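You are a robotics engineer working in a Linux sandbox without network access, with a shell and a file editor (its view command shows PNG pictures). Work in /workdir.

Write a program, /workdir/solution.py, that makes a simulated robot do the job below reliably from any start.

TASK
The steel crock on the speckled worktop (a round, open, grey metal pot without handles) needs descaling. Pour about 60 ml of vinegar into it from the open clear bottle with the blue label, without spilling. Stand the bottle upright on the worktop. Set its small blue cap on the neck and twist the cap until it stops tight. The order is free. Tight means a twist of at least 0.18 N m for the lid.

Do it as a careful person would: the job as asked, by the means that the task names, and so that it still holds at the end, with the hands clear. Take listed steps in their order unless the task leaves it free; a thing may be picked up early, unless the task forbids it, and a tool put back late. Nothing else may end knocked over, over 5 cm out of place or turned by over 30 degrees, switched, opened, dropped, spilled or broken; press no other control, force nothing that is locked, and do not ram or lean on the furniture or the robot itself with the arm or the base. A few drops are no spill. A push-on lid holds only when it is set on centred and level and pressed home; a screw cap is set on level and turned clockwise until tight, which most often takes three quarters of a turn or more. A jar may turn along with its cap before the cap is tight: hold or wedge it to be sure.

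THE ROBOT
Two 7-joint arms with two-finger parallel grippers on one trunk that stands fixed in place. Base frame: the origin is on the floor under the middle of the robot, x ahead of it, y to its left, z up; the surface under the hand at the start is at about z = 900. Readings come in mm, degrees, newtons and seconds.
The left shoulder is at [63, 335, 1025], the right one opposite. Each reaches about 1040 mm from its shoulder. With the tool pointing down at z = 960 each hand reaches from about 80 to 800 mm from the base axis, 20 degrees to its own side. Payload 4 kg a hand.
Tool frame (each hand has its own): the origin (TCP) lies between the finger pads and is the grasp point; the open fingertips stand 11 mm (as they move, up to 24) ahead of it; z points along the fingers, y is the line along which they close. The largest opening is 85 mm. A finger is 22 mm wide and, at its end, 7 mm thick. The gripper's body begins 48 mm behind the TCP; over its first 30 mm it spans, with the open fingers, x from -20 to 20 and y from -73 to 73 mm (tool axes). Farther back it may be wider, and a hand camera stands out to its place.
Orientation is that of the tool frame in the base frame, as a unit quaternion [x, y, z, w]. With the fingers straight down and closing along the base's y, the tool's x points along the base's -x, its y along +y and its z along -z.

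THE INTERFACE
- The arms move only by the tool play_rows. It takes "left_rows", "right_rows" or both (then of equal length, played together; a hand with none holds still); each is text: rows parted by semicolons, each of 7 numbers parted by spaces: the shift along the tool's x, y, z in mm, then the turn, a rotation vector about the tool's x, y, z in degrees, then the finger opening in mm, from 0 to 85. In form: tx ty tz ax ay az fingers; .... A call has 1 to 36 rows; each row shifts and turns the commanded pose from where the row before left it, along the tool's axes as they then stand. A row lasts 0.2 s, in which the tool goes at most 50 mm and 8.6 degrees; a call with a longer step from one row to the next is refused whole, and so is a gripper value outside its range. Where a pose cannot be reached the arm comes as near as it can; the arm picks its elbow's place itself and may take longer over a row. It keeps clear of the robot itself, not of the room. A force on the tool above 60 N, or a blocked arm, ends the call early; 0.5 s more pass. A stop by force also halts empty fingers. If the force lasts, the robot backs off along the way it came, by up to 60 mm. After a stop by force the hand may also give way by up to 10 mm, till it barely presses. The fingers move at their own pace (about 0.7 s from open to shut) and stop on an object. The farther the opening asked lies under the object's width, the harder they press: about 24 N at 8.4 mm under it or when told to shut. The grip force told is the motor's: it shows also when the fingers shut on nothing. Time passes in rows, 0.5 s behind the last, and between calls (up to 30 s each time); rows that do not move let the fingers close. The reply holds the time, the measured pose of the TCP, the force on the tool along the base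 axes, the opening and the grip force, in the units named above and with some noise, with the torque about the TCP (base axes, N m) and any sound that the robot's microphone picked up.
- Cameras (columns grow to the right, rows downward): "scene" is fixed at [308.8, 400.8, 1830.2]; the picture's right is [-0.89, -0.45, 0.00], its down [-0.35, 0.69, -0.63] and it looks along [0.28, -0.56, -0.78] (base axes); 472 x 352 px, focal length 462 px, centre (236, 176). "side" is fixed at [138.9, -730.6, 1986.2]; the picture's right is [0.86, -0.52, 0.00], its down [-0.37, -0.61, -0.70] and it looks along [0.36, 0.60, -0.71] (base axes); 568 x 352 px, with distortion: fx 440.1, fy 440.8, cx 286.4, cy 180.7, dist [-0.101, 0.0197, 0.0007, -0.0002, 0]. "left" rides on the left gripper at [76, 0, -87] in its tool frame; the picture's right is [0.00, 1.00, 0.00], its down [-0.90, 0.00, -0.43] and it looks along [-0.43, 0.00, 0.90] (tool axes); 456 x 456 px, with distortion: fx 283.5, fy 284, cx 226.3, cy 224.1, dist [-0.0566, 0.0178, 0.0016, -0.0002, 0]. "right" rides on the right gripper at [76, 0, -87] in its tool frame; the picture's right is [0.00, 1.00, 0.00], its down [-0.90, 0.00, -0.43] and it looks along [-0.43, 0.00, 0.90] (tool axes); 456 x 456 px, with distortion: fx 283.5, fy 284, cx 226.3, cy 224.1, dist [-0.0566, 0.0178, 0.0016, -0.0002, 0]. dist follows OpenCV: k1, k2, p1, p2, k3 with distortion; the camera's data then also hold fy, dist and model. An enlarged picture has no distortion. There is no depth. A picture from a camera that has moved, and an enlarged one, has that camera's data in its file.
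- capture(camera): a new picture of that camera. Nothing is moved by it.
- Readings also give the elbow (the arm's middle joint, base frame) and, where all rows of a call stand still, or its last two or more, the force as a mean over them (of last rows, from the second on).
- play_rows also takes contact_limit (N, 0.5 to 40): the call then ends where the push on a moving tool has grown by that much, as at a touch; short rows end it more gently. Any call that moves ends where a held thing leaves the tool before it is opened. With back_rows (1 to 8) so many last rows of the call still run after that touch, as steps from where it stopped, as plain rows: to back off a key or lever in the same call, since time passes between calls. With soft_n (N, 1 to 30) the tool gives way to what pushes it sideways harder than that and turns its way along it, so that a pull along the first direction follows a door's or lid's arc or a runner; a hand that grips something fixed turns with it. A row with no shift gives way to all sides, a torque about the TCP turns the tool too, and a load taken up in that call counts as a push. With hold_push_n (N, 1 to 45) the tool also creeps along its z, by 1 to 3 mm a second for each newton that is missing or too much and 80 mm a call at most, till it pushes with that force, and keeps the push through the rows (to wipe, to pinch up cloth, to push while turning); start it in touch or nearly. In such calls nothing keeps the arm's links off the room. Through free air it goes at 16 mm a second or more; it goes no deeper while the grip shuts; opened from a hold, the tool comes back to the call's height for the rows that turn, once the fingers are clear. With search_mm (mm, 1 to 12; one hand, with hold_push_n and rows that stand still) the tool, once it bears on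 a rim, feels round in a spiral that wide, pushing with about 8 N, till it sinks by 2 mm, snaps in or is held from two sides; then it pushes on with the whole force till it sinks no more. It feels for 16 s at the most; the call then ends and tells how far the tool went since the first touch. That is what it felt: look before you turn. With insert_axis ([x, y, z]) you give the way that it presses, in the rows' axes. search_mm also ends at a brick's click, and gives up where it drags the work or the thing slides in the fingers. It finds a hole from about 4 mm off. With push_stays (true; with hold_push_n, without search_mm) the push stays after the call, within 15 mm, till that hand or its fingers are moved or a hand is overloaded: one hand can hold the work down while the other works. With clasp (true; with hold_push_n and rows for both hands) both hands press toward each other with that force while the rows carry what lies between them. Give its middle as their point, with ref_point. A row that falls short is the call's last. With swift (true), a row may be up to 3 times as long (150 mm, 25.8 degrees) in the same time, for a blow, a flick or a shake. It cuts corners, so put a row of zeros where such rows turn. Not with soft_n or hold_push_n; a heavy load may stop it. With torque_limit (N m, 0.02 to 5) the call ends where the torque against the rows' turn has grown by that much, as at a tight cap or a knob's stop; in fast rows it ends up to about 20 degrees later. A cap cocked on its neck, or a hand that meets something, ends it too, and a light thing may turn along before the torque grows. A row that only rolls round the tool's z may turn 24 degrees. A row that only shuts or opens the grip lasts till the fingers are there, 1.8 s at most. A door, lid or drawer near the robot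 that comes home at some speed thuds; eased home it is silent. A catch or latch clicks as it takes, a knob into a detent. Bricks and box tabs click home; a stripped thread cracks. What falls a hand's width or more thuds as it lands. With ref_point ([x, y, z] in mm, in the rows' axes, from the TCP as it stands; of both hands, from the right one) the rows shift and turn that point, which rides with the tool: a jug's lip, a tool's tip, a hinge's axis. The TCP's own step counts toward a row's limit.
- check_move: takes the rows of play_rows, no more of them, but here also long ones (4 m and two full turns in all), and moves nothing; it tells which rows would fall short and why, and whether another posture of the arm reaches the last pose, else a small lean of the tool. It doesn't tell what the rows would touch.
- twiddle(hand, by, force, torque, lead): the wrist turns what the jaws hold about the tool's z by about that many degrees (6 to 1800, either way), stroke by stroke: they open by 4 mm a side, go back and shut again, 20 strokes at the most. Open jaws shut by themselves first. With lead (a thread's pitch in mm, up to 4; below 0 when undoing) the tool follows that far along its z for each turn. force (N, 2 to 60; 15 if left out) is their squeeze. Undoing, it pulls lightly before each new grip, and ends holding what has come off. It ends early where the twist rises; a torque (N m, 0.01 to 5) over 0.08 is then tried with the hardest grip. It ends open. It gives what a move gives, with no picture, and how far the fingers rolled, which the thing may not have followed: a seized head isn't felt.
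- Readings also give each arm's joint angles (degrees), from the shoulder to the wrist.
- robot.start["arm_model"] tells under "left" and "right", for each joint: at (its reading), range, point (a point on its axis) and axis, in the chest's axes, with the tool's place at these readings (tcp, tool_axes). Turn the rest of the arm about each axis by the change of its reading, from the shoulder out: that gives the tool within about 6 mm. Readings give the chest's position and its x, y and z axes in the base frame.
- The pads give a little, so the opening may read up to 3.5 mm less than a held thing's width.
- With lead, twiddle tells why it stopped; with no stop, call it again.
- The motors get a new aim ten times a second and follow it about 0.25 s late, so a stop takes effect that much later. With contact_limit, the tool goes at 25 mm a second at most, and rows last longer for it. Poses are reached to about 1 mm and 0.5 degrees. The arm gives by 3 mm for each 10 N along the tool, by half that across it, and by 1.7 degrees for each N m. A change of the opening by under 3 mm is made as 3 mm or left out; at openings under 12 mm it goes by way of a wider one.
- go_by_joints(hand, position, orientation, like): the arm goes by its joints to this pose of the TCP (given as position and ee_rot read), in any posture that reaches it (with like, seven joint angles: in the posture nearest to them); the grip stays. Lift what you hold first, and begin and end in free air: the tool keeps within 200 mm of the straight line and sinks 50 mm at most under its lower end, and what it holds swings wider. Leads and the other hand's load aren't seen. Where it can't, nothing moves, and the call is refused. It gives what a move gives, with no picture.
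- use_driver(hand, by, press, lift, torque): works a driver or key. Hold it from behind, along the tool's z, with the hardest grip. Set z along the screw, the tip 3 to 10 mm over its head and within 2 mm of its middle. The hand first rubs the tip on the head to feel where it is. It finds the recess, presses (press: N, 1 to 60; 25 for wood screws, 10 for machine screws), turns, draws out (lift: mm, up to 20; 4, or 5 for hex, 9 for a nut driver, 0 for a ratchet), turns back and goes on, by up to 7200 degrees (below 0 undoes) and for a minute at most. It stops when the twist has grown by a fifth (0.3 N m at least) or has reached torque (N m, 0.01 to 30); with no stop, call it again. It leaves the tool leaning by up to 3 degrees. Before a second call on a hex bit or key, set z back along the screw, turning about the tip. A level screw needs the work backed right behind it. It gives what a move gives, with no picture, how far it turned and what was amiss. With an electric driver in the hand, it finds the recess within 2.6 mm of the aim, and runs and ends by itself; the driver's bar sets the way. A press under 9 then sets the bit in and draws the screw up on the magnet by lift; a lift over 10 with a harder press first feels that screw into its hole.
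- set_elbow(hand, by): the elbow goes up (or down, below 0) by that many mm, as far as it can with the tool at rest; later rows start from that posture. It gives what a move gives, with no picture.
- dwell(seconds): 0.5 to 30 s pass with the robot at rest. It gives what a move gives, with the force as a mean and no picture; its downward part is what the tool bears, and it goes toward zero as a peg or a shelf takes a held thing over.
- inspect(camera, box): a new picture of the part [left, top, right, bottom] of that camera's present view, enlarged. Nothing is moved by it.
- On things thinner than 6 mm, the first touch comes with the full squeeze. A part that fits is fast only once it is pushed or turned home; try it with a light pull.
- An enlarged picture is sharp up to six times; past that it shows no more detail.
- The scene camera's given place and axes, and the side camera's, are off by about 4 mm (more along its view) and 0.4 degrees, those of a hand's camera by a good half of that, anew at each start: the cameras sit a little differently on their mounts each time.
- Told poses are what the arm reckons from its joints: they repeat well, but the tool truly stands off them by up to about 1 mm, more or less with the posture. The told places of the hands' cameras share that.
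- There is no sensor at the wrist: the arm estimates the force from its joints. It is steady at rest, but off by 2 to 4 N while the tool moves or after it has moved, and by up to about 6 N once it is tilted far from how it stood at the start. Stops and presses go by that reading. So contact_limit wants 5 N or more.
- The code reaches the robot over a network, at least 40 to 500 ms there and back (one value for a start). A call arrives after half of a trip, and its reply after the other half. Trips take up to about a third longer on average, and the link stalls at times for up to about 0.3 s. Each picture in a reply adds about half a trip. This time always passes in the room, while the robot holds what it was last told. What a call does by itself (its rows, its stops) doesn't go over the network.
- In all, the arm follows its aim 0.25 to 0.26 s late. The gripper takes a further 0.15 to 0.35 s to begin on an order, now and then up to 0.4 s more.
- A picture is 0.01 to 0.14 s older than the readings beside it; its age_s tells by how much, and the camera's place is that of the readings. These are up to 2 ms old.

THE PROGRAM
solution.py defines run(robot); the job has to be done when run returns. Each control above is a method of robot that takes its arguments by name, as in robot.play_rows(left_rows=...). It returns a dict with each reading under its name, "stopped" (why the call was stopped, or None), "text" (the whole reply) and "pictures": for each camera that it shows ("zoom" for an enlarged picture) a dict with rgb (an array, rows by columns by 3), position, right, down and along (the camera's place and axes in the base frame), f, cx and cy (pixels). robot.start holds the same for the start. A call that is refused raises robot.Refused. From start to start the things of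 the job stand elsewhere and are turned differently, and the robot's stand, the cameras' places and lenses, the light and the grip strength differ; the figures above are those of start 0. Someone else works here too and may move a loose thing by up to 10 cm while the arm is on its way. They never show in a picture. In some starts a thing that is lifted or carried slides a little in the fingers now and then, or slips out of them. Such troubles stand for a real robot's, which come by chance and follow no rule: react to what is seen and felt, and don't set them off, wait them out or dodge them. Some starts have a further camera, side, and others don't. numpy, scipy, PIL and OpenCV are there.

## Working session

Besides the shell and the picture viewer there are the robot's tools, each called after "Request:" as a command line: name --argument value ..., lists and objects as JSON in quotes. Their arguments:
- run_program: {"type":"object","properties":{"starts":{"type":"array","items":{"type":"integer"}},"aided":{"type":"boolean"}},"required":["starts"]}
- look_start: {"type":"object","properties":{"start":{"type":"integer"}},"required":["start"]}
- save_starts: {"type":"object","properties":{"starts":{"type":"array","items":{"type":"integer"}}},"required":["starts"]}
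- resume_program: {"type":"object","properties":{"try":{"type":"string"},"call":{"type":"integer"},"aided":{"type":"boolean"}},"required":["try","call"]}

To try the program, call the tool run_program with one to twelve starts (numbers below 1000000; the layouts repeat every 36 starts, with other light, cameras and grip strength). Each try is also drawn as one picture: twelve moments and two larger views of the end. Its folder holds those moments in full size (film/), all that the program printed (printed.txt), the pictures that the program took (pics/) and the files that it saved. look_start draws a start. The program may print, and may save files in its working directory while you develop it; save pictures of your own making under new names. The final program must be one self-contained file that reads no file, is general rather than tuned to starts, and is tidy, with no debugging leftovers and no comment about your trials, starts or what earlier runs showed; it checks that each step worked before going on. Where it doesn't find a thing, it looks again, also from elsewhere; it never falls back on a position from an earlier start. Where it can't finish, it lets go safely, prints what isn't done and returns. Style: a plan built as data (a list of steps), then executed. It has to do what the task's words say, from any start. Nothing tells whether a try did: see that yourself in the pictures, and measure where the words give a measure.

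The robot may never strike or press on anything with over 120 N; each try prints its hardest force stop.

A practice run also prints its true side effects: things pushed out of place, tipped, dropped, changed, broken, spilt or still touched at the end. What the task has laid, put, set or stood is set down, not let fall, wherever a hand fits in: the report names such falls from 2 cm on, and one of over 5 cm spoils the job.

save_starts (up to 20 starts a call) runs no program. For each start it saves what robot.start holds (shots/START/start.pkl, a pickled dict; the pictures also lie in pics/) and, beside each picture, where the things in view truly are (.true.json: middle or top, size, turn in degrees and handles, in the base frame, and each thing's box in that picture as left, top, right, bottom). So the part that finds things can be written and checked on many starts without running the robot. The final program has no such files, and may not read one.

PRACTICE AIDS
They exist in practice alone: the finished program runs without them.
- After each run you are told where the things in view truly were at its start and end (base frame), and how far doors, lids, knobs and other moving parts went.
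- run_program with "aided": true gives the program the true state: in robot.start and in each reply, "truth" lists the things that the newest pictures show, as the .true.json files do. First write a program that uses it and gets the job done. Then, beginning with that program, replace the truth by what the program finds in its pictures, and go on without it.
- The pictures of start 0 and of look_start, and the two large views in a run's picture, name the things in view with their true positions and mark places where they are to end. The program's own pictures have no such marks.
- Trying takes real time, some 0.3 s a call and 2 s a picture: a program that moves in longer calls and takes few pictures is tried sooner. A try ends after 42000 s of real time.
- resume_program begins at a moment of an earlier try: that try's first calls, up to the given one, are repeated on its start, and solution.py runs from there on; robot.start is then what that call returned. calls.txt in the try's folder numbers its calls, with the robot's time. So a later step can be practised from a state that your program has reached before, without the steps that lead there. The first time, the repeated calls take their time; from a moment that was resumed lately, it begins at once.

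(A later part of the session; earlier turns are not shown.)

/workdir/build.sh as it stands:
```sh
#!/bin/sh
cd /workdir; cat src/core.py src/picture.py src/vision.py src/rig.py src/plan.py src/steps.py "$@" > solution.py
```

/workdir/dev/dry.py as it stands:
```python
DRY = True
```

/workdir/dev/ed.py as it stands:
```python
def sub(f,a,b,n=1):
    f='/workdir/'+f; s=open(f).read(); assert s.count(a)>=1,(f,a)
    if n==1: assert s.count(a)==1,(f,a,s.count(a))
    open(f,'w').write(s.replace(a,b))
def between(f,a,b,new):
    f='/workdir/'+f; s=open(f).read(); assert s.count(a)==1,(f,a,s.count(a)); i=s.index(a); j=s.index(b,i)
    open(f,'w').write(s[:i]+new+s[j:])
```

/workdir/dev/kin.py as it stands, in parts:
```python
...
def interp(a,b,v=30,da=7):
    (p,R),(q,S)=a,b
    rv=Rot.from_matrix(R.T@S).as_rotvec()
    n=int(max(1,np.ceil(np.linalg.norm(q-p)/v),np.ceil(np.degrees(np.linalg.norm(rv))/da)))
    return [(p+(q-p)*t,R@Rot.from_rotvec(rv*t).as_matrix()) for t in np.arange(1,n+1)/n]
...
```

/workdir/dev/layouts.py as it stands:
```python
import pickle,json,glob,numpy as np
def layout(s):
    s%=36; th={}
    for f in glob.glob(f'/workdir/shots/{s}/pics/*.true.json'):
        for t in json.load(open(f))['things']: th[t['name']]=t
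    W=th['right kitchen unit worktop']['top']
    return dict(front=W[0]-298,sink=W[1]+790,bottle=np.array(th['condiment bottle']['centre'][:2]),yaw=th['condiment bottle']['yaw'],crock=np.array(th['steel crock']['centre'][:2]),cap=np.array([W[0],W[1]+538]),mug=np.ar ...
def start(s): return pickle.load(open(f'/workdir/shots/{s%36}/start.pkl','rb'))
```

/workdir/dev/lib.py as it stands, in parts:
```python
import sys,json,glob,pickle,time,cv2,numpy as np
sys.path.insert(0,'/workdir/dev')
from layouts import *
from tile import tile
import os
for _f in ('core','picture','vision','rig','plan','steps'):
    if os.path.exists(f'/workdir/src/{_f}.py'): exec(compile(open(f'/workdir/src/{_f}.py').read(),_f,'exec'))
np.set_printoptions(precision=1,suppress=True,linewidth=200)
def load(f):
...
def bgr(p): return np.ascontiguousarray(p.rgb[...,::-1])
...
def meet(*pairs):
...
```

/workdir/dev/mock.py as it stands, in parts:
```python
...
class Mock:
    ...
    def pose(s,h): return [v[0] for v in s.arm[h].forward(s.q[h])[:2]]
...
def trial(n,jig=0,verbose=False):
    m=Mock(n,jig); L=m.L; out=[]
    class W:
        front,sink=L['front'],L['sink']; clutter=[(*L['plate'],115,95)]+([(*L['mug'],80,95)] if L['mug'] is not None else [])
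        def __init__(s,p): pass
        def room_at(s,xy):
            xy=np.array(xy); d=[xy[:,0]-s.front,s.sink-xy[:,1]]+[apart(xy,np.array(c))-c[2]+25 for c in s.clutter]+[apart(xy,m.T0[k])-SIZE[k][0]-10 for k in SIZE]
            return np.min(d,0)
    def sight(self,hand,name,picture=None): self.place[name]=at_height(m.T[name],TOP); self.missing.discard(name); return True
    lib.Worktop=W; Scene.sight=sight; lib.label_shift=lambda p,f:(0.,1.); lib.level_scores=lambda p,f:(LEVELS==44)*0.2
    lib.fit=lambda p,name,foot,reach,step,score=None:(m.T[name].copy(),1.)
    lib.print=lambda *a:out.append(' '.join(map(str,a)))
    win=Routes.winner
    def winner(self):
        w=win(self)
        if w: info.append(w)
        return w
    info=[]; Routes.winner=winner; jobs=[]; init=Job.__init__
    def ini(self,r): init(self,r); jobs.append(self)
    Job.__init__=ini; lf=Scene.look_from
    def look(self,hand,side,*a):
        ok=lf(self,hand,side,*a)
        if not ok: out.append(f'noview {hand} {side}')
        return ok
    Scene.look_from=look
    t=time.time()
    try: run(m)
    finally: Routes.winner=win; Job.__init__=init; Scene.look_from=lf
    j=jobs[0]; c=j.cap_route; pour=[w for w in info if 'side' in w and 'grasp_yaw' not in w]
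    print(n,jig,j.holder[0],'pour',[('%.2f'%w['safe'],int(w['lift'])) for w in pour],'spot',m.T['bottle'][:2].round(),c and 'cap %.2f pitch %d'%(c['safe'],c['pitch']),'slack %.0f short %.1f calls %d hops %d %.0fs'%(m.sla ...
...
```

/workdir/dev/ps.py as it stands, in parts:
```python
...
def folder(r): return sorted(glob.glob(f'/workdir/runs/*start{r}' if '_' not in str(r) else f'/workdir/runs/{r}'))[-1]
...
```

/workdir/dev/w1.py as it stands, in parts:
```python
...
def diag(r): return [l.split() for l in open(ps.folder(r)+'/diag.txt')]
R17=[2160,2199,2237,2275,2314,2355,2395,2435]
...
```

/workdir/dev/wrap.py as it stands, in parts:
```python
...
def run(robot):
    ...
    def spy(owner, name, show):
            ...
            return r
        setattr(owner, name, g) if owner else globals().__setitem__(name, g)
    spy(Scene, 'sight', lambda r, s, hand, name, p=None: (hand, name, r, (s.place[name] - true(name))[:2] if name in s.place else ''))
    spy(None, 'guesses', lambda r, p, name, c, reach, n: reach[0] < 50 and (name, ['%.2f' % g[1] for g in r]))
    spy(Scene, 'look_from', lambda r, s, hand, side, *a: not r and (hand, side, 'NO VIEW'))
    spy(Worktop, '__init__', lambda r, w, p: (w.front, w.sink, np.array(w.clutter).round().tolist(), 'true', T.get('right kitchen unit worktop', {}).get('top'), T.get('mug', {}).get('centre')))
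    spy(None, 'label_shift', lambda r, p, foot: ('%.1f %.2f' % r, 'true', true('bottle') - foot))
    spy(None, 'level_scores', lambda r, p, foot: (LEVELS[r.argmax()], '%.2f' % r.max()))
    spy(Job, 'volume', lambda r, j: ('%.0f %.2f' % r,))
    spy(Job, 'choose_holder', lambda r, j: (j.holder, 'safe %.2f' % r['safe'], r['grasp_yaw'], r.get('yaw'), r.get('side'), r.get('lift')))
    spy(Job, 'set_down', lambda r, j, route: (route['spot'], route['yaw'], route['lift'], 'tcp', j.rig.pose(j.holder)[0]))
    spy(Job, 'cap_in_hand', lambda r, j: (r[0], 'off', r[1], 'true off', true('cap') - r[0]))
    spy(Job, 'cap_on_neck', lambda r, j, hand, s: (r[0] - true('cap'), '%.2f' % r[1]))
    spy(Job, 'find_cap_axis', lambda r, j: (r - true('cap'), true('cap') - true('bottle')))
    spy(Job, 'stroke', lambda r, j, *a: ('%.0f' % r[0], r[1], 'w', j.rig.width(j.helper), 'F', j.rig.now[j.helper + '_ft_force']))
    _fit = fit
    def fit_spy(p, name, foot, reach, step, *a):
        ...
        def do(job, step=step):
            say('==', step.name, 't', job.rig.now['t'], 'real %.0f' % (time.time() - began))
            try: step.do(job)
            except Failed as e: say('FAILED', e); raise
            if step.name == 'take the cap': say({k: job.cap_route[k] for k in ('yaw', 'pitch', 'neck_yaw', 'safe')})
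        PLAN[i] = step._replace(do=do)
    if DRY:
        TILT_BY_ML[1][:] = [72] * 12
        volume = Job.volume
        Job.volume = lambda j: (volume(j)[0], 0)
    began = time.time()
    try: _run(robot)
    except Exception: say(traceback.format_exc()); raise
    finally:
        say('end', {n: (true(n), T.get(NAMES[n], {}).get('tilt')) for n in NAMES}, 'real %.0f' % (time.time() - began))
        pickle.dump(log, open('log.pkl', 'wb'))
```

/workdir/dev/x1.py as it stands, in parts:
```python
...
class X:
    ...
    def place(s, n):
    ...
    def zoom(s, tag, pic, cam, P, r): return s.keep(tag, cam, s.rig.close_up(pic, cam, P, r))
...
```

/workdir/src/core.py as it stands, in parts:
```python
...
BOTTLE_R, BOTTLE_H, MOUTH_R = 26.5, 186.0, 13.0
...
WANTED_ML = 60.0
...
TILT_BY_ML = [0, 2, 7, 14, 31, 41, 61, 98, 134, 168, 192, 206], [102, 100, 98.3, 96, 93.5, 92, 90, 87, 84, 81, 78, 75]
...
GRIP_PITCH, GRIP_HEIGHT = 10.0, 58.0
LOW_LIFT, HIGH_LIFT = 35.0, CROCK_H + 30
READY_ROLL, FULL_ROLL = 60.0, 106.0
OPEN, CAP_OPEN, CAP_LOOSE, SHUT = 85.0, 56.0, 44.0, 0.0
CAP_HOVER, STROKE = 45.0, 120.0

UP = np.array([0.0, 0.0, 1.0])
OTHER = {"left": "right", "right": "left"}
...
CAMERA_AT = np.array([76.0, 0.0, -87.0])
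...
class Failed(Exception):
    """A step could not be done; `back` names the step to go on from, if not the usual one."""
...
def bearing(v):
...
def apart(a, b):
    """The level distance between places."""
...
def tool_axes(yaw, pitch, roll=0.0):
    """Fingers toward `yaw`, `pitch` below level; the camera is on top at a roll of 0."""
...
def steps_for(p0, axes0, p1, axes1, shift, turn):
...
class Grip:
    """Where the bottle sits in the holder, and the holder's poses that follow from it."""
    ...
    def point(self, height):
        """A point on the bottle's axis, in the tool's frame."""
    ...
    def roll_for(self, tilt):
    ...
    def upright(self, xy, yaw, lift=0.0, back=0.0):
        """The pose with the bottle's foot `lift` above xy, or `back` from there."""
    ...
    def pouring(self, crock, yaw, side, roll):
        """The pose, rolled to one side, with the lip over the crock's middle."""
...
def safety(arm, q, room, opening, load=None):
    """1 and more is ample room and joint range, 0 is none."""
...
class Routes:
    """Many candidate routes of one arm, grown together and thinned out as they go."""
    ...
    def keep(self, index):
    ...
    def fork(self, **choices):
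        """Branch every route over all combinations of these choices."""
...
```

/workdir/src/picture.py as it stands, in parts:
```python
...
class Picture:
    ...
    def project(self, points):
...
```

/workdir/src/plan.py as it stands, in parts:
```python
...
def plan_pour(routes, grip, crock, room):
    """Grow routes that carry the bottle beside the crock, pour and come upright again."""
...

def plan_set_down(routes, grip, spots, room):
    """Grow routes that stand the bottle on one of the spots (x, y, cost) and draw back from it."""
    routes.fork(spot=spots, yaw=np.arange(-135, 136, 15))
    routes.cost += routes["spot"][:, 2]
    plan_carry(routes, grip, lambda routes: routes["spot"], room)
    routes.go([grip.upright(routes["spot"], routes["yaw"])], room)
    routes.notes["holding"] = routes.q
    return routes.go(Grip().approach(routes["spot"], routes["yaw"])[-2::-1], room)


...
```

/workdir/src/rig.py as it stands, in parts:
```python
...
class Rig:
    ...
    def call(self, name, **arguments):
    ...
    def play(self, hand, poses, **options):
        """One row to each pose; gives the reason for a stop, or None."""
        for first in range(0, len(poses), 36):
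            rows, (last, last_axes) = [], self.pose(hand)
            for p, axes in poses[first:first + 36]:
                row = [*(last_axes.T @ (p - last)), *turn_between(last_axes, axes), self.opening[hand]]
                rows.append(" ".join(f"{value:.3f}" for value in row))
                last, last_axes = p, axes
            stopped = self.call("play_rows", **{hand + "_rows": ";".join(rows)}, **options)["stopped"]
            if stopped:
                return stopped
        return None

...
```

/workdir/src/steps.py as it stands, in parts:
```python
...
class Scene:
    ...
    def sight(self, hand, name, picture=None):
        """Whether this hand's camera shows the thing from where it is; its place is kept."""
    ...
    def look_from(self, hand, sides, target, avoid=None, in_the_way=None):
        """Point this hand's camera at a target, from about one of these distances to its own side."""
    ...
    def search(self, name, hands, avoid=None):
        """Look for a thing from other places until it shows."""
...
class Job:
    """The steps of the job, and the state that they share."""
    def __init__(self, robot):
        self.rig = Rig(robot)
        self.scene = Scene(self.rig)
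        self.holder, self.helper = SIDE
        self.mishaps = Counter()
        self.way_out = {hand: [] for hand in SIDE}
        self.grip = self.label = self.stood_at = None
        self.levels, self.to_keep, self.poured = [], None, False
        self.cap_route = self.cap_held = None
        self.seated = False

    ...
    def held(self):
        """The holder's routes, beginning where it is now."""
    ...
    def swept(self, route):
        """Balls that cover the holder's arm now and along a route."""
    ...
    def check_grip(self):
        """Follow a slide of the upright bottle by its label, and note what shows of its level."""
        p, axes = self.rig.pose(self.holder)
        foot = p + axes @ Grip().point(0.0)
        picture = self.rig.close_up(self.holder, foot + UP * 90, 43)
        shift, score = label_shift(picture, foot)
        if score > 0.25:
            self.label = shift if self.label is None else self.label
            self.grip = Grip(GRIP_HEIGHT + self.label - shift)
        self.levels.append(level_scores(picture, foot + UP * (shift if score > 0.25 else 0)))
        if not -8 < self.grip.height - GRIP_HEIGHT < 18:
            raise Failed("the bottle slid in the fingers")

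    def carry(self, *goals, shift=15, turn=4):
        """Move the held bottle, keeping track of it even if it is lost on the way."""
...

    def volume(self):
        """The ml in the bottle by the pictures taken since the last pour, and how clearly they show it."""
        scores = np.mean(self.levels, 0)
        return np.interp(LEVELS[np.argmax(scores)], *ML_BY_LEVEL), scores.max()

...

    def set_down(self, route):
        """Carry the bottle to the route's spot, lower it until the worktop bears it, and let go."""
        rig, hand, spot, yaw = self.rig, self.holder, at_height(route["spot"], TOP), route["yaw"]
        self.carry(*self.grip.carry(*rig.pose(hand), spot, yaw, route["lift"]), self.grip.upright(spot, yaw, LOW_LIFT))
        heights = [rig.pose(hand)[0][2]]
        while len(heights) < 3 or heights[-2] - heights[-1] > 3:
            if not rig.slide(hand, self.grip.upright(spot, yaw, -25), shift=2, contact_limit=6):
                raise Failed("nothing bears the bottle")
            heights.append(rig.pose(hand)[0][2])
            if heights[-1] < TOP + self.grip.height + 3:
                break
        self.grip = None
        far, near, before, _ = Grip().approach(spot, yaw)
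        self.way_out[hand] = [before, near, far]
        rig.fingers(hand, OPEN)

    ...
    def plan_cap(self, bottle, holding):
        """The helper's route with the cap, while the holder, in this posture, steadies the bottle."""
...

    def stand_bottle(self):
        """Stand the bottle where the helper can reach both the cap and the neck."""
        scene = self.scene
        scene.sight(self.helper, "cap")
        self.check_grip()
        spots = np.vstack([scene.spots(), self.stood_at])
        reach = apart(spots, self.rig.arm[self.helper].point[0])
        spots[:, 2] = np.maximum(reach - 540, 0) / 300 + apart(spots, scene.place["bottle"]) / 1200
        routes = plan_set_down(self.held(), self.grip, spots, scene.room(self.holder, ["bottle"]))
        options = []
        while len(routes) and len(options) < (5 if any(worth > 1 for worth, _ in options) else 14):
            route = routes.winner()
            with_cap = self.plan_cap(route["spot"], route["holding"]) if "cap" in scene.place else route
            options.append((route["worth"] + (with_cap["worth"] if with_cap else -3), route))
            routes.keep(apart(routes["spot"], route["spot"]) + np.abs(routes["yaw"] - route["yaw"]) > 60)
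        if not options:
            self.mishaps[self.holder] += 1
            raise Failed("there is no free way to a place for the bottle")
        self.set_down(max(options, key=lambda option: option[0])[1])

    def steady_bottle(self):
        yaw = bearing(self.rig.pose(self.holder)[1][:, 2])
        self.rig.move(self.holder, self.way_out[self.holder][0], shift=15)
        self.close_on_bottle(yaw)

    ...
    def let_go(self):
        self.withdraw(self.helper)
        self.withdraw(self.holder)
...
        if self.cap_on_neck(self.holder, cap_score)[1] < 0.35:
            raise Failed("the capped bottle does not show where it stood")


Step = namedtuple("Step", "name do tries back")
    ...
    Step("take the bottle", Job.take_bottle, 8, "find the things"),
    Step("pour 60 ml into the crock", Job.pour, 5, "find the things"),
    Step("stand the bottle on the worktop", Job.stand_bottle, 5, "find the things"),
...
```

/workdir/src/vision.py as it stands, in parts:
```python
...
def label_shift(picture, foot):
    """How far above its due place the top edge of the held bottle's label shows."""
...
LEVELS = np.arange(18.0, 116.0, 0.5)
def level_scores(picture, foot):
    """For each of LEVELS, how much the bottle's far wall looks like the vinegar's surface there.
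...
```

```bash
cd /workdir/dev; cat > w6.py <<'E'
from lib import *
import ps,glob
R18=[2472,2510,2548,2587,2593,2630,2668,2713,2756,2801,2840,2879]
def shots(r):
    d=ps.folder(r); out=[]
    fs=[f for f in sorted(glob.glob(d+'/pics/*zoom.png'))]
    # holder close-ups: identified by order of label_shift lines
    lines=[l.split() for l in open(d+'/diag.txt')]
    return d,fs,lines
def prof(r):
    d,fs,lines=shots(r); out=[]
    for f in fs:
        p=load(f); 
        A=p.axes; 
        # holder camera: looks 35.4 deg below level
        dip=np.degrees(np.arcsin(-A[2,2]))
        if abs(dip-35.4)<1.5 and p.position[2]<1130:
            yaw=bearing(A[2]); ax=tool_axes(yaw,GRIP_PITCH); tcp=p.position-ax@CAMERA_AT; foot=tcp+ax@Grip().point(0.)
            if np.linalg.norm(p.project(foot+UP*90)-p.size/2)<25:
                sh,sc=label_shift(p,foot); out.append((f,sh,sc,level_scores(p,foot+UP*(sh if sc>.25 else 0)),foot))
    return out
if __name__=='__main__':
  for r in R18:
    P=prof(r); b=np.mean([x[3] for x in P[:3]],0); lv=LEVELS[b.argmax()]
    print(r,lv,'%.2f'%b.max(),'beside %.2f'%P[2][3][abs(LEVELS-lv)<5].max(),'after',' '.join('%.2f/%.2f'%(x[3][abs(LEVELS-lv)<5].max(),x[3][(LEVELS<lv+5)].max()) for x in P[3:11]))
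E
python w6.py
```

```text
2472 46.0 0.41 beside 0.22 after 0.00/0.01 0.00/0.02 0.00/0.00 0.00/0.00 0.01/0.01
2510 39.5 0.43 beside 0.40 after 0.02/0.04 0.02/0.04
2548 42.5 0.64 beside 0.82 after 0.13/0.13 0.15/0.15 0.13/0.13 0.14/0.14 0.15/0.15 0.04/0.08 0.06/0.06 0.13/0.13
2587 42.0 1.22 beside 1.34 after 0.00/0.00 0.00/0.01
2593 42.0 0.80 beside 0.87 after 0.11/0.11 0.14/0.14
2630 44.0 0.83 beside 0.80 after 0.09/0.09 0.08/0.08
2668 42.5 1.32 beside 1.72 after 0.17/0.17 0.17/0.17
2713 43.0 1.09 beside 0.87 after 0.07/0.37 0.08/0.31 0.05/0.34 0.06/0.37 0.08/0.31 0.06/0.11 0.04/0.21 0.08/0.12
2756 43.0 0.77 beside 0.96 after 0.17/0.21 0.18/0.23
2801 41.5 0.50 beside 0.43 after 0.06/0.06 0.05/0.05
2840 41.5 0.63 beside 0.68 after 0.13/0.13 0.10/0.10 0.09/0.09 0.10/0.10 0.09/0.09 0.09/0.09
2879 40.5 1.24 beside 1.25 after 0.11/0.12 0.10/0.10
```

```bash
cd /workdir/dev; cat > w7.py <<'E'
from w6 import *
from w1 import R17
for r in R17+R18:
    P=prof(r); P=P[:3] if r in R18 else P; S=np.array([x[3] for x in P]); o=[]
    for b in (S.mean(0),np.exp(np.log(S+0.02).mean(0))-0.02):
        lv=LEVELS[b.argmax()]; far=abs(LEVELS-lv)>8; o.append('%.1f %.2f | %.1f %.2f'%(lv,b.max(),LEVELS[far][b[far].argmax()],b[far].max()))
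    print(r,len(P),'   '.join(o),'  ',[float(LEVELS[s.argmax()]) for s in S[:5]], [float(x[1]) for x in P[:5]])
E
python w7.py
```

```text
2160 5 38.0 1.11 | 46.5 0.29   38.0 1.10 | 46.5 0.28    [37.0, 37.5, 38.0, 38.5, 38.5] [1.0, 0.5, 0.0, 1.0, 1.0]
2199 5 40.5 0.96 | 32.0 0.17   40.5 0.96 | 32.0 0.16    [40.5, 40.5, 40.5, 40.0, 40.0] [-1.0, -1.0, -0.5, -0.5, -0.5]
2237 5 44.5 0.89 | 53.0 0.25   44.5 0.89 | 53.0 0.25    [44.5, 44.5, 44.5, 44.5, 45.0] [-4.0, -4.0, -4.0, -4.0, -4.0]
2275 5 44.0 1.07 | 52.5 0.35   44.0 1.06 | 52.5 0.35    [43.5, 44.0, 44.5, 44.0, 44.0] [-2.5, -3.0, -3.0, -2.5, -2.5]
2314 11 42.0 0.88 | 50.5 0.19   42.5 0.88 | 51.0 0.17    [42.0, 41.0, 42.0, 41.5, 42.0] [-1.5, -40.5, -1.0, -36.5, 0.5]
2355 5 41.0 0.56 | 76.5 0.16   41.0 0.56 | 110.0 0.15    [40.0, 40.0, 41.0, 41.5, 41.5] [-1.5, -1.5, -3.5, -3.0, -3.0]
2395 5 46.0 0.71 | 54.5 0.17   46.0 0.68 | 54.5 0.17    [45.5, 45.5, 46.5, 46.5, 46.0] [-8.0, -8.5, -8.0, -7.5, -7.5]
2435 7 43.5 0.51 | 63.0 0.15   43.0 0.48 | 51.5 0.15    [43.5, 41.5, 43.5, 42.5, 43.5] [-1.5, -22.5, -1.0, 0.0, -3.0]
2472 3 46.0 0.41 | 57.5 0.10   46.0 0.38 | 57.5 0.09    [46.0, 45.5, 46.0] [-5.0, -5.0, -6.0]
2510 3 39.5 0.43 | 76.5 0.15   39.5 0.41 | 76.5 0.14    [37.0, 39.5, 40.0] [-1.0, -1.0, -1.0]
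2548 3 42.5 0.64 | 107.5 0.40   42.5 0.64 | 107.5 0.37    [42.5, 42.0, 43.5] [-4.0, -3.5, -3.5]
2587 3 42.0 1.22 | 33.5 0.21   42.0 1.22 | 33.5 0.20    [42.0, 41.5, 42.0] [-2.0, -2.0, -2.5]
2593 3 42.0 0.80 | 50.5 0.19   42.0 0.80 | 50.5 0.19    [42.0, 41.5, 42.0] [-3.0, -2.5, -2.5]
2630 3 44.0 0.83 | 52.5 0.25   44.0 0.83 | 52.5 0.25    [44.0, 43.5, 44.0] [-2.5, -1.0, -2.5]
2668 3 42.5 1.32 | 51.0 0.17   42.0 1.30 | 50.5 0.22    [42.5, 41.0, 43.0] [-0.5, -0.5, -1.0]
2713 3 43.0 1.09 | 51.5 0.17   43.0 1.07 | 51.5 0.17    [43.0, 43.0, 44.5] [-2.5, -2.5, -2.5]
2756 3 43.0 0.77 | 52.0 0.18   43.0 0.77 | 52.5 0.17    [42.5, 42.0, 44.5] [-2.5, -2.5, -9.0]
2801 3 41.5 0.50 | 105.5 0.19   41.5 0.50 | 106.0 0.17    [41.5, 42.0, 42.0] [0.0, 1.0, -0.5]
2840 3 41.5 0.63 | 76.0 0.18   41.5 0.63 | 76.0 0.16    [41.0, 41.5, 42.0] [2.0, 1.5, 2.0]
2879 3 40.5 1.24 | 49.0 0.31   40.5 1.24 | 49.0 0.31    [40.0, 40.0, 41.0] [0.5, 0.5, 0.0]
```

```bash
cd /workdir; cp -r src bak/src_018; cd dev; python - <<'E'
from ed import *
sub('src/core.py','ML_BY_LEVEL = [10, 43.5, 116], [0, 66, 206]','ML_BY_LEVEL = [8, 41, 114], [0, 66, 206]')
sub('src/steps.py','''        self.levels.append(level_scores(picture, foot + UP * (shift if score > 0.25 else 0)))
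''','''        self.levels.append(level_scores(picture, p + axes @ self.grip.point(0.0)))
''')
sub('src/steps.py','''        self.levels, self.to_keep, self.poured = [], None, False
''','''        self.levels, self.surface, self.poured = [], None, False
        self.pour_route = self.stand_route = None
''')
between('src/steps.py','    def volume(self):','    def set_down(','''    def check_crock(self):
        scene, route = self.scene, self.pour_route
        if not (scene.sight(self.helper, "crock") or scene.search("crock", [self.helper], self.swept(route))):
            raise Failed("the crock is not to be seen")
        if apart(scene.place["crock"], route["crock"]) > 20:
            raise Failed("the crock stands elsewhere now", "carry the bottle to the crock")

    def carry_to_crock(self):
        """Bring the bottle upright beside the crock, looking at the crock on the way."""
        if self.poured:
            return
        crock, room = self.scene.place["crock"], self.scene.room(self.holder, ["bottle"])
        route = plan_pour(self.held(), self.grip, crock, room).winner()
        if not route:
            raise Failed("there is no free way to pour with this grip")
        self.pour_route = {**route, "crock": crock}
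        beside = self.grip.beside(crock, route["yaw"], route["side"])
        start, end = self.grip.carry(*self.rig.pose(self.holder), beside, route["yaw"], route["lift"])
        legs = steps_for(*start, *end, 150, 180)
        for leg in range(legs):
            self.check_crock()
            self.carry(between(*start, *end, leg / legs), between(*start, *end, (leg + 1) / legs))
        self.check_grip()

    def tip(self, full_tilt, last_tilt):
        """Tilt the bottle over the crock, slowly from where it begins to run, and bring it upright again."""
        yaw, side = self.pour_route["yaw"], self.pour_route["side"]
        first, last = self.grip.roll_for(full_tilt - 6), min(self.grip.roll_for(last_tilt), FULL_ROLL)

        def rolled(start, end):
            return [self.grip.pouring(self.scene.place["crock"], yaw, side, roll) for roll in np.linspace(start, end, 4)]

        lift = HIGH_LIFT
        try:
            self.carry(rolled(READY_ROLL, first)[0])
            self.check_crock()
            lift = LOW_LIFT
            self.carry(*rolled(READY_ROLL, first)[1:], turn=2.5)
            self.carry(*rolled(first, last)[1:], turn=0.6)
            for _ in range(2):
                self.rig.call("dwell", seconds=3.5)
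            self.carry(*rolled(last, READY_ROLL)[1:])
        finally:
            self.carry(self.grip.upright(self.grip.beside(self.pour_route["crock"], yaw, side), yaw, lift))

    def pour(self):
        """Tilt the bottle as far as leaves 60 ml less in it, and see that its level has gone down."""
        if self.poured:
            return
        level, clear = self.surface = self.surface or find_surface(np.mean(self.levels, 0))
        full = np.interp(level, *ML_BY_LEVEL)
        for further in 0, 2:
            self.tip(np.interp(full, *TILT_BY_ML), np.interp(full - WANTED_ML, *TILT_BY_ML) + further)
            self.poured = True
            self.check_grip()
            if self.levels[-1][np.abs(LEVELS - level) < 5].max() < 0.5 * clear:
                return
            self.poured = False
        raise Failed("the level in the bottle has not gone down")

''')
between('src/steps.py','    def stand_bottle(','    def steady_bottle','''    def choose_place(self):
        """Find a place for the bottle where the helper can reach both the cap and the neck."""
        scene = self.scene
        scene.sight(self.helper, "cap")
        spots = np.vstack([scene.spots(), self.stood_at])
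        reach = apart(spots, self.rig.arm[self.helper].point[0])
        spots[:, 2] = np.maximum(reach - 540, 0) / 300 + apart(spots, scene.place["bottle"]) / 1200
        routes = plan_set_down(self.held(), self.grip, spots, scene.room(self.holder, ["bottle"]))
        options = []
        while len(routes) and len(options) < (5 if any(worth > 1.6 for worth, _ in options) else 14):
            route = routes.winner()
            with_cap = self.plan_cap(route["spot"], route["holding"]) if "cap" in scene.place else route
            options.append((route["worth"] + (with_cap["worth"] if with_cap else -3), route))
            routes.keep(apart(routes["spot"], route["spot"]) + np.abs(routes["yaw"] - route["yaw"]) > 60)
        if not options:
            self.mishaps[self.holder] += 1
            raise Failed("there is no free way to a place for the bottle")
        self.stand_route = max(options, key=lambda option: option[0])[1]

    def stand_bottle(self):
        room = self.scene.room(self.holder, ["bottle"])
        route = plan_set_down(self.held(), self.grip, [self.stand_route["spot"]], room, [self.stand_route["yaw"]]).winner()
        if not route:
            raise Failed("the way to the bottle's place is no longer free", "choose a place for the bottle")
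        self.set_down(route)

''')
sub('src/plan.py','def plan_set_down(routes, grip, spots, room):','def plan_set_down(routes, grip, spots, room, yaws=range(-135, 136, 15)):')
sub('src/plan.py','routes.fork(spot=spots, yaw=np.arange(-135, 136, 15))','routes.fork(spot=spots, yaw=yaws)')
sub('src/steps.py','''    Step("pour 60 ml into the crock"''','''    Step("carry the bottle to the crock", Job.carry_to_crock, 6, "find the things"),
    Step("choose a place for the bottle", Job.choose_place, 3, "find the things"),
    Step("pour 60 ml into the crock"''')
sub('src/steps.py','''        self.scene.look_from(self.helper, [330], self.scene.place["bottle"] + UP * BOTTLE_H)
''','')
s=open('/workdir/src/vision.py').read()
s+='''

def find_surface(scores):
    """The lowest level that shows about as clearly as any, and its score."""
    lowest = LEVELS[np.argmax(scores >= 0.6 * scores.max())]
    scores = np.where(LEVELS < lowest + 8, scores, 0)
    return LEVELS[np.argmax(scores)], scores.max()
'''
open('/workdir/src/vision.py','w').write(s)
sub('src/rig.py','''        for first in range(0, len(poses), 36):
            rows, (last, last_axes) = [], self.pose(hand)
            for p, axes in poses[first:first + 36]:''','''        for first in range(0, len(poses), ROWS_A_CALL):
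            rows, (last, last_axes) = [], self.pose(hand)
            for p, axes in poses[first:first + ROWS_A_CALL]:''')
sub('src/core.py','CAP_HOVER, STROKE = 45.0, 120.0\n','CAP_HOVER, STROKE = 45.0, 120.0\nROWS_A_CALL = 24\n')
sub('dev/wrap.py',"spy(Job, 'volume', lambda r, j: ('%.0f %.2f' % r,))","spy(None, 'find_surface', lambda r, s: ('%.1f %.2f' % r, 'ml %.0f' % np.interp(r[0], *ML_BY_LEVEL)))")
sub('dev/wrap.py','''        volume = Job.volume
        Job.volume = lambda j: (volume(j)[0], 0)
''','''        surface = find_surface
        globals()['find_surface'] = lambda s: (surface(s)[0], 99)
''')
sub('dev/mock.py',"lib.level_scores=lambda p,f:(LEVELS==44)*0.2","lib.level_scores=lambda p,f:(LEVELS==41)*0.2; lib.find_surface=lambda s:(41,9)")
E
sed -n '/def set_down/,/def put_bottle_down/p' ../src/steps.py
```

```text
    def set_down(self, route):
        """Carry the bottle to the route's spot, lower it until the worktop bears it, and let go."""
        rig, hand, spot, yaw = self.rig, self.holder, at_height(route["spot"], TOP), route["yaw"]
        self.carry(*self.grip.carry(*rig.pose(hand), spot, yaw, route["lift"]), self.grip.upright(spot, yaw, LOW_LIFT))
        heights = [rig.pose(hand)[0][2]]
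        while len(heights) < 3 or heights[-2] - heights[-1] > 3:
            if not rig.slide(hand, self.grip.upright(spot, yaw, -25), shift=2, contact_limit=6):
                raise Failed("nothing bears the bottle")
            heights.append(rig.pose(hand)[0][2])
            if heights[-1] < TOP + self.grip.height + 3:
                break
        self.grip = None
        far, near, before, _ = Grip().approach(spot, yaw)
        self.way_out[hand] = [before, near, far]
        rig.fingers(hand, OPEN)

    def put_bottle_down(self):
```

```bash
cd /workdir/dev; (python mock.py 0 $(seq 0 2 35) > /tmp/a1 & python mock.py 2 $(seq 1 2 35) > /tmp/a2; wait; cat /tmp/a1 /tmp/a2 | sed 's/pour //; s/short 0.0 //')
```

```text
0 0 l [('0.73', 35)] spot [ 510. -167.] cap 1.43 pitch 90 slack 16 calls 80 hops 19 13s ['Done.']
2 0 l [('0.73', 35)] spot [ 467. -280.] cap 0.99 pitch 90 slack 17 calls 81 hops 21 15s ['Done.']
4 0 r [('0.73', 35)] spot [477. 220.] cap 1.37 pitch 90 slack 13 calls 85 hops 23 18s ['Done.']
6 0 l [('0.73', 35)] spot [ 467. -180.] cap 1.50 pitch 90 slack 17 calls 78 hops 19 14s ['Done.']
8 0 l [('0.73', 35)] spot [ 467. -180.] cap 1.50 pitch 90 slack 17 calls 82 hops 21 13s ['Done.']
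10 0 l [('0.73', 35)] spot [ 567. -130.] cap 1.25 pitch 102 slack 17 calls 82 hops 22 15s ['Done.']
12 0 l [('0.73', 35)] spot [387.  70.] cap 1.28 pitch 90 slack 15 calls 78 hops 19 12s ['Done.']
14 0 l [('0.73', 35)] spot [ 427. -230.] cap 1.50 pitch 90 slack 17 calls 81 hops 21 14s ['Done.']
16 0 l [('0.73', 35)] spot [ 517. -180.] cap 1.42 pitch 90 slack 15 calls 83 hops 23 15s ['Done.']
18 0 l [('0.73', 35)] spot [ 387. -180.] cap 1.40 pitch 90 slack 15 calls 79 hops 20 14s ['Done.']
20 0 r [('0.73', 35)] spot [567. 170.] cap 1.50 pitch 78 slack 17 calls 82 hops 22 15s ['Done.']
22 0 l [('0.73', 35)] spot [427.  70.] cap 1.13 pitch 90 slack 13 calls 79 hops 20 13s ['Done.']
24 0 r [('0.73', 35)] spot [517. 120.] cap 1.50 pitch 78 slack 17 calls 89 hops 29 12s ['Done.']
26 0 l [('0.73', 35)] spot [ 467. -180.] cap 1.50 pitch 90 slack 17 calls 82 hops 21 13s ['Done.']
28 0 l [('0.73', 35)] spot [ 567. -130.] cap 1.50 pitch 78 slack 17 calls 80 hops 20 15s ['Done.']
30 0 l [('0.73', 35)] spot [ 512. -187.] cap 1.12 pitch 90 slack 13 calls 81 hops 21 14s ['Done.']
32 0 r [('0.73', 35)] spot [397. 120.] cap 1.24 pitch 102 slack 17 calls 79 hops 18 17s ['Done.']
34 0 l [('0.73', 35)] spot [ 467. -280.] cap 1.50 pitch 90 slack 17 calls 88 hops 28 18s ['Done.']
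1 2 l [('0.73', 35)] spot [ 467. -280.] cap 1.50 pitch 102 slack 17 calls 82 hops 22 16s ['Done.']
3 2 l [('0.73', 35)] spot [ 517. -180.] cap 1.50 pitch 78 slack 17 calls 82 hops 22 15s ['Done.']
5 2 l [('0.73', 35)] spot [ 467. -280.] cap 1.40 pitch 78 slack 17 calls 79 hops 20 17s ['Done.']
7 2 l [('0.73', 35)] spot [ 467. -230.] cap 0.97 pitch 90 slack 15 calls 80 hops 21 12s ['Done.']
9 2 l [('0.73', 35)] spot [ 517. -280.] cap 1.37 pitch 78 slack 17 calls 81 hops 21 12s ['Done.']
11 2 l [('0.73', 35)] spot [ 416. -148.] None slack 17 calls 36 hops 17 29s ["stand the bottle on the worktop: the way to the bottle's place is no longer free", "stand the bottle on the worktop: the way to the bottle's place is no longer free", "stand the bottle on the worktop: the way to the bottle's place is no longer free", "stand the bottle on the worktop: the way to the bottle's place is no longer free", "stand the bottle on the worktop: the way to the bottle's place is no longer free", 'Not done: stand the bottle on the worktop; steady the bottle; take the cap; set the cap on the neck; twist the cap tight; let go']
13 2 l [('0.73', 35)] spot [477. -30.] cap 1.50 pitch 78 slack 16 calls 84 hops 25 12s ['Done.']
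15 2 l [('0.73', 35)] spot [ 567. -130.] cap 1.50 pitch 66 slack 15 calls 83 hops 24 14s ['Done.']
17 2 l [('0.73', 35)] spot [437.  20.] cap 0.72 pitch 90 slack 14 calls 82 hops 23 12s ['Done.']
19 2 r [('0.73', 35)] spot [477. 270.] cap 1.29 pitch 90 slack 17 calls 81 hops 21 13s ['Done.']
21 2 l [('0.73', 35)] spot [ 517. -230.] cap 1.50 pitch 90 slack 17 calls 80 hops 20 10s ['Done.']
23 2 r [('0.73', 35)] spot [567. 220.] cap 1.50 pitch 102 slack 17 calls 77 hops 18 15s ['Done.']
25 2 l [('0.73', 35)] spot [ 517. -230.] cap 1.50 pitch 90 slack 17 calls 80 hops 21 15s ['Done.']
27 2 l [('0.73', 35)] spot [ 397. -130.] cap 1.50 pitch 78 slack 17 calls 83 hops 23 11s ['Done.']
29 2 l [('0.73', 35)] spot [ 517. -130.] cap 1.38 pitch 90 slack 16 calls 82 hops 22 12s ['Done.']
31 2 l [('0.73', 35)] spot [ 487. -230.] cap 1.34 pitch 78 slack 17 calls 79 hops 20 12s ['Done.']
33 2 l [('0.73', 35)] spot [ 517. -130.] cap 1.50 pitch 78 slack 17 calls 80 hops 20 12s ['Done.']
35 2 r [('0.73', 35)] spot [517.  70.] cap 0.94 pitch 90 slack 11 calls 82 hops 22 13s ['Done.']
```

```bash
cd /workdir/dev; cat > w8.py <<'E'
import mock
from mock import *
cp=Job.choose_place
def spy(j):
    cp(j); r=j.stand_route; sys.stdout.write(f"{j.scene.place} safe {r['safe']:.2f} {r['spot']} {r['yaw']} {r['lift']} from {j.rig.pose(j.holder)[0]} {bearing(j.rig.pose(j.holder)[1][:,2]):.1f}\n")
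    co=Routes.clear_of
    def c(s,room,o,l,missing):
        sys.stdout.write(f"  {len(s)} miss {missing.round(2)} safe {safety(s.arm,s.q,room,o,l).round(2)}\n"); return co(s,room,o,l,missing)
    Routes.clear_of=c
    plan_set_down(j.held(), j.grip, [r["spot"]], j.scene.room(j.holder,['bottle']), [r["yaw"]])
    raise SystemExit
Job.choose_place=spy
trial(11,2)
E
python w8.py
```

```text
11 2 l pour [('0.73', 35)] spot [ 416. -148.] None slack 17 short 0.0 calls 36 hops 17 31s ["stand the bottle on the worktop: the way to the bottle's place is no longer free", "stand the bottle on the worktop: the way to the bottle's place is no longer free", "stand the bottle on the worktop: the way to the bottle's place is no longer free", "stand the bottle on the worktop: the way to the bottle's place is no longer free", "stand the bottle on the worktop: the way to the bottle's place is no longer free", 'Not done: stand the bottle on the worktop; steady the bottle; take the cap; set the cap on the neck; twist the cap tight; let go']
```

```bash
cd /workdir/dev; sed -i 's/^Job.choose_place=spy/PLAN[3]=PLAN[3]._replace(do=spy)/' w8.py; python w8.py
```

```text
{'bottle': array([ 418.9, -169.5,  900. ]), 'crock': array([ 573.9, -154.5,  900. ]), 'cap': array([597.8, -27.1, 900. ])} safe 1.50 [ 437.  -280.     0.1] -60.0 35.0 from [ 418.9 -169.5  993. ] -90.0
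  2 miss [0. 0.] safe [1.8 1.9]
  2 miss [0.  0.1] safe [1.8 2.7]
  2 miss [0.  0.2] safe [1.8 3.2]
  2 miss [0.  6.4] safe [1.8 2. ]
  1 miss [2.3] safe [1.6]
```

```bash
cd /workdir/dev; python - <<'E'
from ed import *
between('src/steps.py','    def stand_bottle(','    def steady_bottle','''    def stand_bottle(self):
        self.set_down(self.stand_route)

''')
sub('src/plan.py','def plan_set_down(routes, grip, spots, room, yaws=range(-135, 136, 15)):','def plan_set_down(routes, grip, spots, room):')
sub('src/plan.py','routes.fork(spot=spots, yaw=yaws)','routes.fork(spot=spots, yaw=np.arange(-135, 136, 15))')
E
(python mock.py 3 $(seq 0 2 35) > /tmp/a1 & python mock.py 2 11 $(seq 0 2 33) > /tmp/a2; wait; cat /tmp/a1 /tmp/a2 | sed -E 's/pour //; s/short 0.0 //; s/spot \[[^]]*\] //; s/calls.*s \[/[/')
```

```text
0 3 l [('0.73', 35)] cap 1.25 pitch 90 slack 14 ['Done.']
2 3 l [('0.73', 35)] cap 1.50 pitch 78 slack 17 ['Done.']
4 3 l [('0.73', 35)] cap 1.50 pitch 102 slack 17 ['Done.']
6 3 l [('0.73', 35)] cap 1.02 pitch 90 slack 17 ['Done.']
8 3 l [('0.73', 35)] cap 1.50 pitch 90 slack 17 ['Done.']
10 3 r [('0.73', 35)] cap 1.41 pitch 102 slack 16 ['Done.']
12 3 l [('0.73', 35)] cap 1.27 pitch 90 slack 17 ['Done.']
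14 3 l [('0.73', 35)] cap 1.36 pitch 78 slack 17 ['Done.']
16 3 l [('0.73', 35)] cap 0.98 pitch 78 slack 17 ['Done.']
18 3 l [('0.73', 35)] cap 1.50 pitch 102 slack 17 ['Done.']
20 3 r [('0.73', 35)] cap 1.14 pitch 66 slack 17 ['Done.']
22 3 l [('0.73', 35)] cap 1.50 pitch 78 slack 15 ['Done.']
24 3 r [('0.73', 35)] cap 0.11 pitch 78 slack 9 ['Done.']
26 3 l [('0.73', 35)] cap 1.50 pitch 78 slack 17 ['Done.']
28 3 l [('0.73', 35)] cap 1.50 pitch 78 slack 17 ['Done.']
30 3 l [('0.73', 35)] cap 1.19 pitch 78 slack 15 ['Done.']
32 3 r [('0.73', 35)] cap 1.50 pitch 78 slack 17 ['Done.']
34 3 l [('0.73', 35)] cap 1.50 pitch 90 slack 15 ['Done.']
11 2 l [('0.73', 35)] cap 0.91 pitch 90 slack 17 ['Done.']
0 2 l [('0.73', 35)] cap 1.23 pitch 78 slack 17 ['Done.']
2 2 l [('0.73', 35)] cap 1.50 pitch 90 slack 14 ['Done.']
4 2 l [('0.73', 35)] cap 1.50 pitch 78 slack 16 ['take the cap: there is no free way with the cap', 'Done.']
6 2 r [('0.73', 35)] cap 1.50 pitch 78 slack 17 ['Done.']
8 2 l [('0.73', 35)] cap 0.48 pitch 78 slack 17 ['Done.']
10 2 l [('0.73', 35)] cap 1.50 pitch 102 slack 17 ['Done.']
12 2 l [('0.73', 35)] cap 1.50 pitch 78 slack 17 ['Done.']
14 2 l [('0.73', 35)] cap 1.50 pitch 90 slack 15 ['Done.']
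16 2 l [('0.73', 35)] cap 1.50 pitch 90 slack 17 ['Done.']
18 2 l [('0.73', 35)] cap 0.90 pitch 78 slack 16 ['Done.']
20 2 l [('0.73', 35)] cap 0.98 pitch 90 slack 15 ['Done.']
22 2 l [('0.73', 35)] cap 1.50 pitch 102 slack 17 ['Done.']
24 2 l [('0.73', 35)] cap 0.17 pitch 78 slack 8 ['take the cap: there is no free way with the cap', 'Done.']
26 2 r [('0.73', 35)] cap 1.42 pitch 90 slack 17 ['Done.']
28 2 l [('0.73', 35)] cap 1.46 pitch 78 slack 17 ['Done.']
30 2 l [('0.73', 35)] cap 0.89 pitch 78 slack 17 ['Done.']
32 2 l [('0.73', 35)] cap 1.30 pitch 90 slack 15 ['Done.']
```

```bash
cd /workdir/dev; cat > w9.py <<'E'
import mock
from mock import *
pc=Job.plan_cap
def spy(j,b,h):
    r=pc(j,b,h)
    sys.stdout.write(f"{b} {np.round(h)} {r and (round(r['safe'],2),round(r['worth'],2),r['pitch'])}\n")
    if j.grip is None:
        sys.stdout.write(f"  planned {j.stand_route['spot']} {j.stand_route['holding'].round()} cap {j.scene.place['cap']} again {[(x and round(x['safe'],2)) for x in (pc(j,b,h) for _ in range(4))]} {[(x and round(x['safe'],2)) for x in (pc(j,b,j.stand_route['holding']) for _ in range(4))]}\n"); raise SystemExit
    return r
Job.plan_cap=spy
for n,j in (4,2),(24,2),(24,3):
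    try: trial(n,j)
    except SystemExit: pass
E
python w9.py
```

```text
[ 477.  -280.     0.7] [  74.   60.   47.  101. -145.  -70.   48.] None
[ 517.  -330.     0.9] [  67.   61.   48.  101. -140.  -64.   48.] None
[ 397.  -330.     0.8] [  72.   59.   47.  106. -152.  -75.   46.] None
[ 437. -380.    1.] [  65.   60.   49.  106. -148.  -69.   47.] None
[ 517.  -380.     1.1] [  56.   64.   48.   92. -147.  -73.   54.] None
[ 397.  -430.     1.2] [  65.   58.   51.  118. -144.  -59.   42.] None
[ 477.  -430.     1.2] [  57.   61.   50.  104. -144.  -63.   49.] None
[ 597.  -380.     1.2] [  64.   63.   56.  109. -121.  -39.   38.] None
[ 557.  -280.     0.8] [  65.   64.   46.   87. -144.  -72.   54.] None
[ 557.  -230.     0.8] [  74.   62.   47.   97. -136.  -62.   49.] None
[ 437.  -480.     1.4] [  57.   60.   53.  116. -138.  -53.   43.] None
[ 437.  -230.     0.6] [  80.   60.   45.   98. -149.  -78.   48.] None
[ 597.  -330.     1.1] [ 61.  53.  45. 133. -53. -49. -18.] None
[ 567.1 -500.4    1.6] [  51.   63.   56.  108. -125.  -40.   41.] None
[ 477. -280.  900.] [  74.   60.   46.  101. -144.  -71.   48.] None
  planned [ 477.  -280.     0.7] [  74.   60.   47.  101. -145.  -70.   48.] cap [570.2 -13.  900. ] again [None, None, None, None] [None, None, None, None]
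[597.  120.    0.6] [  76.   71.   30.   53.   54.   77. -116.] None
[557.   20.    0.5] [  77.   68.   31.   63.   48.   84. -122.] None
[597.  -30.    0.7] [  73.   65.   32.   70.   51.   76. -124.] None
[ 517.  -130.     0.6] [  75.   61.   34.   84.   44.   81. -131.] None
[ 557.  -180.     0.8] [  70.   60.   35.   88.   48.   74. -132.] None
[ 597.  -130.     0.8] [  67.   65.   34.   72.   46.   81. -125.] None
[ 437.  -280.     0.8] [  73.   55.   37.  106.   40.   75. -141.] None
[ 517.  -280.     0.9] [  64.   59.   37.   94.   43.   76. -135.] None
[ 597.  -230.     0.9] [  65.   60.   37.   90.   52.   67. -133.] None
[ 477. -330.    1.] [  66.   55.   39.  107.   46.   68. -141.] None
[ 597. -280.    1.] [  56.   63.   37.   79.   44.   78. -127.] None
[ 557.  -330.     1.1] [  65.   56.   43.  110.   61.   54. -146.] None
[ 397. -380.    1.] [  64.   54.   40.  113.   37.   72. -143.] None
[ 477.  -380.     1.1] [  56.   58.   40.   99.   39.   75. -136.] None
[597. 120. 900.] [  76.   71.   29.   53.   54.   77. -116.] None
  planned [597.  120.    0.6] [  76.   71.   30.   53.   54.   77. -116.] cap [667.5  40.3 900. ] again [None, None, None, None] [None, None, None, None]
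[597.  120.    0.5] [  75.   70.   27.   53.   56.   78. -117.] None
[557.   20.    0.5] [  75.   67.   28.   63.   50.   85. -123.] (np.float64(0.17), np.float64(-0.75), np.float64(78.0))
[ 517.  -180.     0.7] [  72.   57.   31.   93.   49.   76. -138.] None
[ 557.  -130.     0.6] [  69.   62.   30.   78.   47.   82. -130.] None
[ 597.  -180.     0.8] [  64.   61.   32.   81.   51.   76. -130.] None
[ 557.  -230.     0.8] [  67.   57.   34.   96.   54.   70. -139.] None
[ 477.  -280.     0.8] [  66.   56.   33.  100.   44.   77. -140.] None
[ 437.  -330.     0.9] [  68.   52.   35.  113.   47.   70. -147.] None
[ 557.  -280.     0.9] [  58.   60.   34.   87.   46.   78. -133.] None
[ 517. -330.    1.] [  60.   56.   36.  101.   49.   71. -140.] None
[ 597. -280.    1.] [  67.   54.   41.  114.   79.   49. -157.] None
[ 397. -380.    1.] [  69.   50.   36.  125.   51.   63. -155.] None
[ 597.  -330.     1.1] [  52.   61.   36.   86.   49.   73. -132.] None
[ 477.  -380.     1.1] [  61.   53.   38.  114.   53.   64. -147.] None
[557.  20. 900.] [  75.   67.   27.   63.   51.   85. -123.] (np.float64(0.11), np.float64(-0.84), np.float64(78.0))
  planned [557.   20.    0.5] [  75.   67.   28.   63.   50.   85. -123.] cap [647.9 -49.3 900. ] again [np.float64(0.05), np.float64(0.04), np.float64(0.17), np.float64(0.13)] [np.float64(0.17), np.float64(0.09), None, np.float64(0.17)]
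```

```bash
cd /workdir; ./build.sh dev/dry.py dev/wrap.py; python -c "print([s%36 for s in (3030,3068,3105,3143,3180,3218,3256,3293,3330,3369,3406,3445)])"
cat > dev/rep.sh <<'E'
#!/bin/sh
# short report of a run batch: dev/rep.sh 019
for d in /workdir/runs/$1_start*; do echo -n "${d##*start}: "; grep -E "crock False|since touch|find_surface|stroke|NO VIEW|SHORT|TRUE MOVE|FAILED|REFUSED|Error|^[0-9]+ end" $d/diag.txt | sed -E "s/sight (left|right) crock False.*/Cmiss/; s/^[0-9]+ stroke ([-0-9]+) (.).*/\1\2/; s/^[0-9]+ find_surface/lv/; s/^[0-9]+ since touch/seat/; s/REFUSED.*/REF/; s/^[0-9]+ end.*real/real/; s/  +/ /g" | cut -c1-100 | tr '\n' ';'; echo; done
E
chmod +x dev/rep.sh
```

```text
[6, 8, 9, 11, 12, 14, 16, 17, 18, 21, 22, 25]
```

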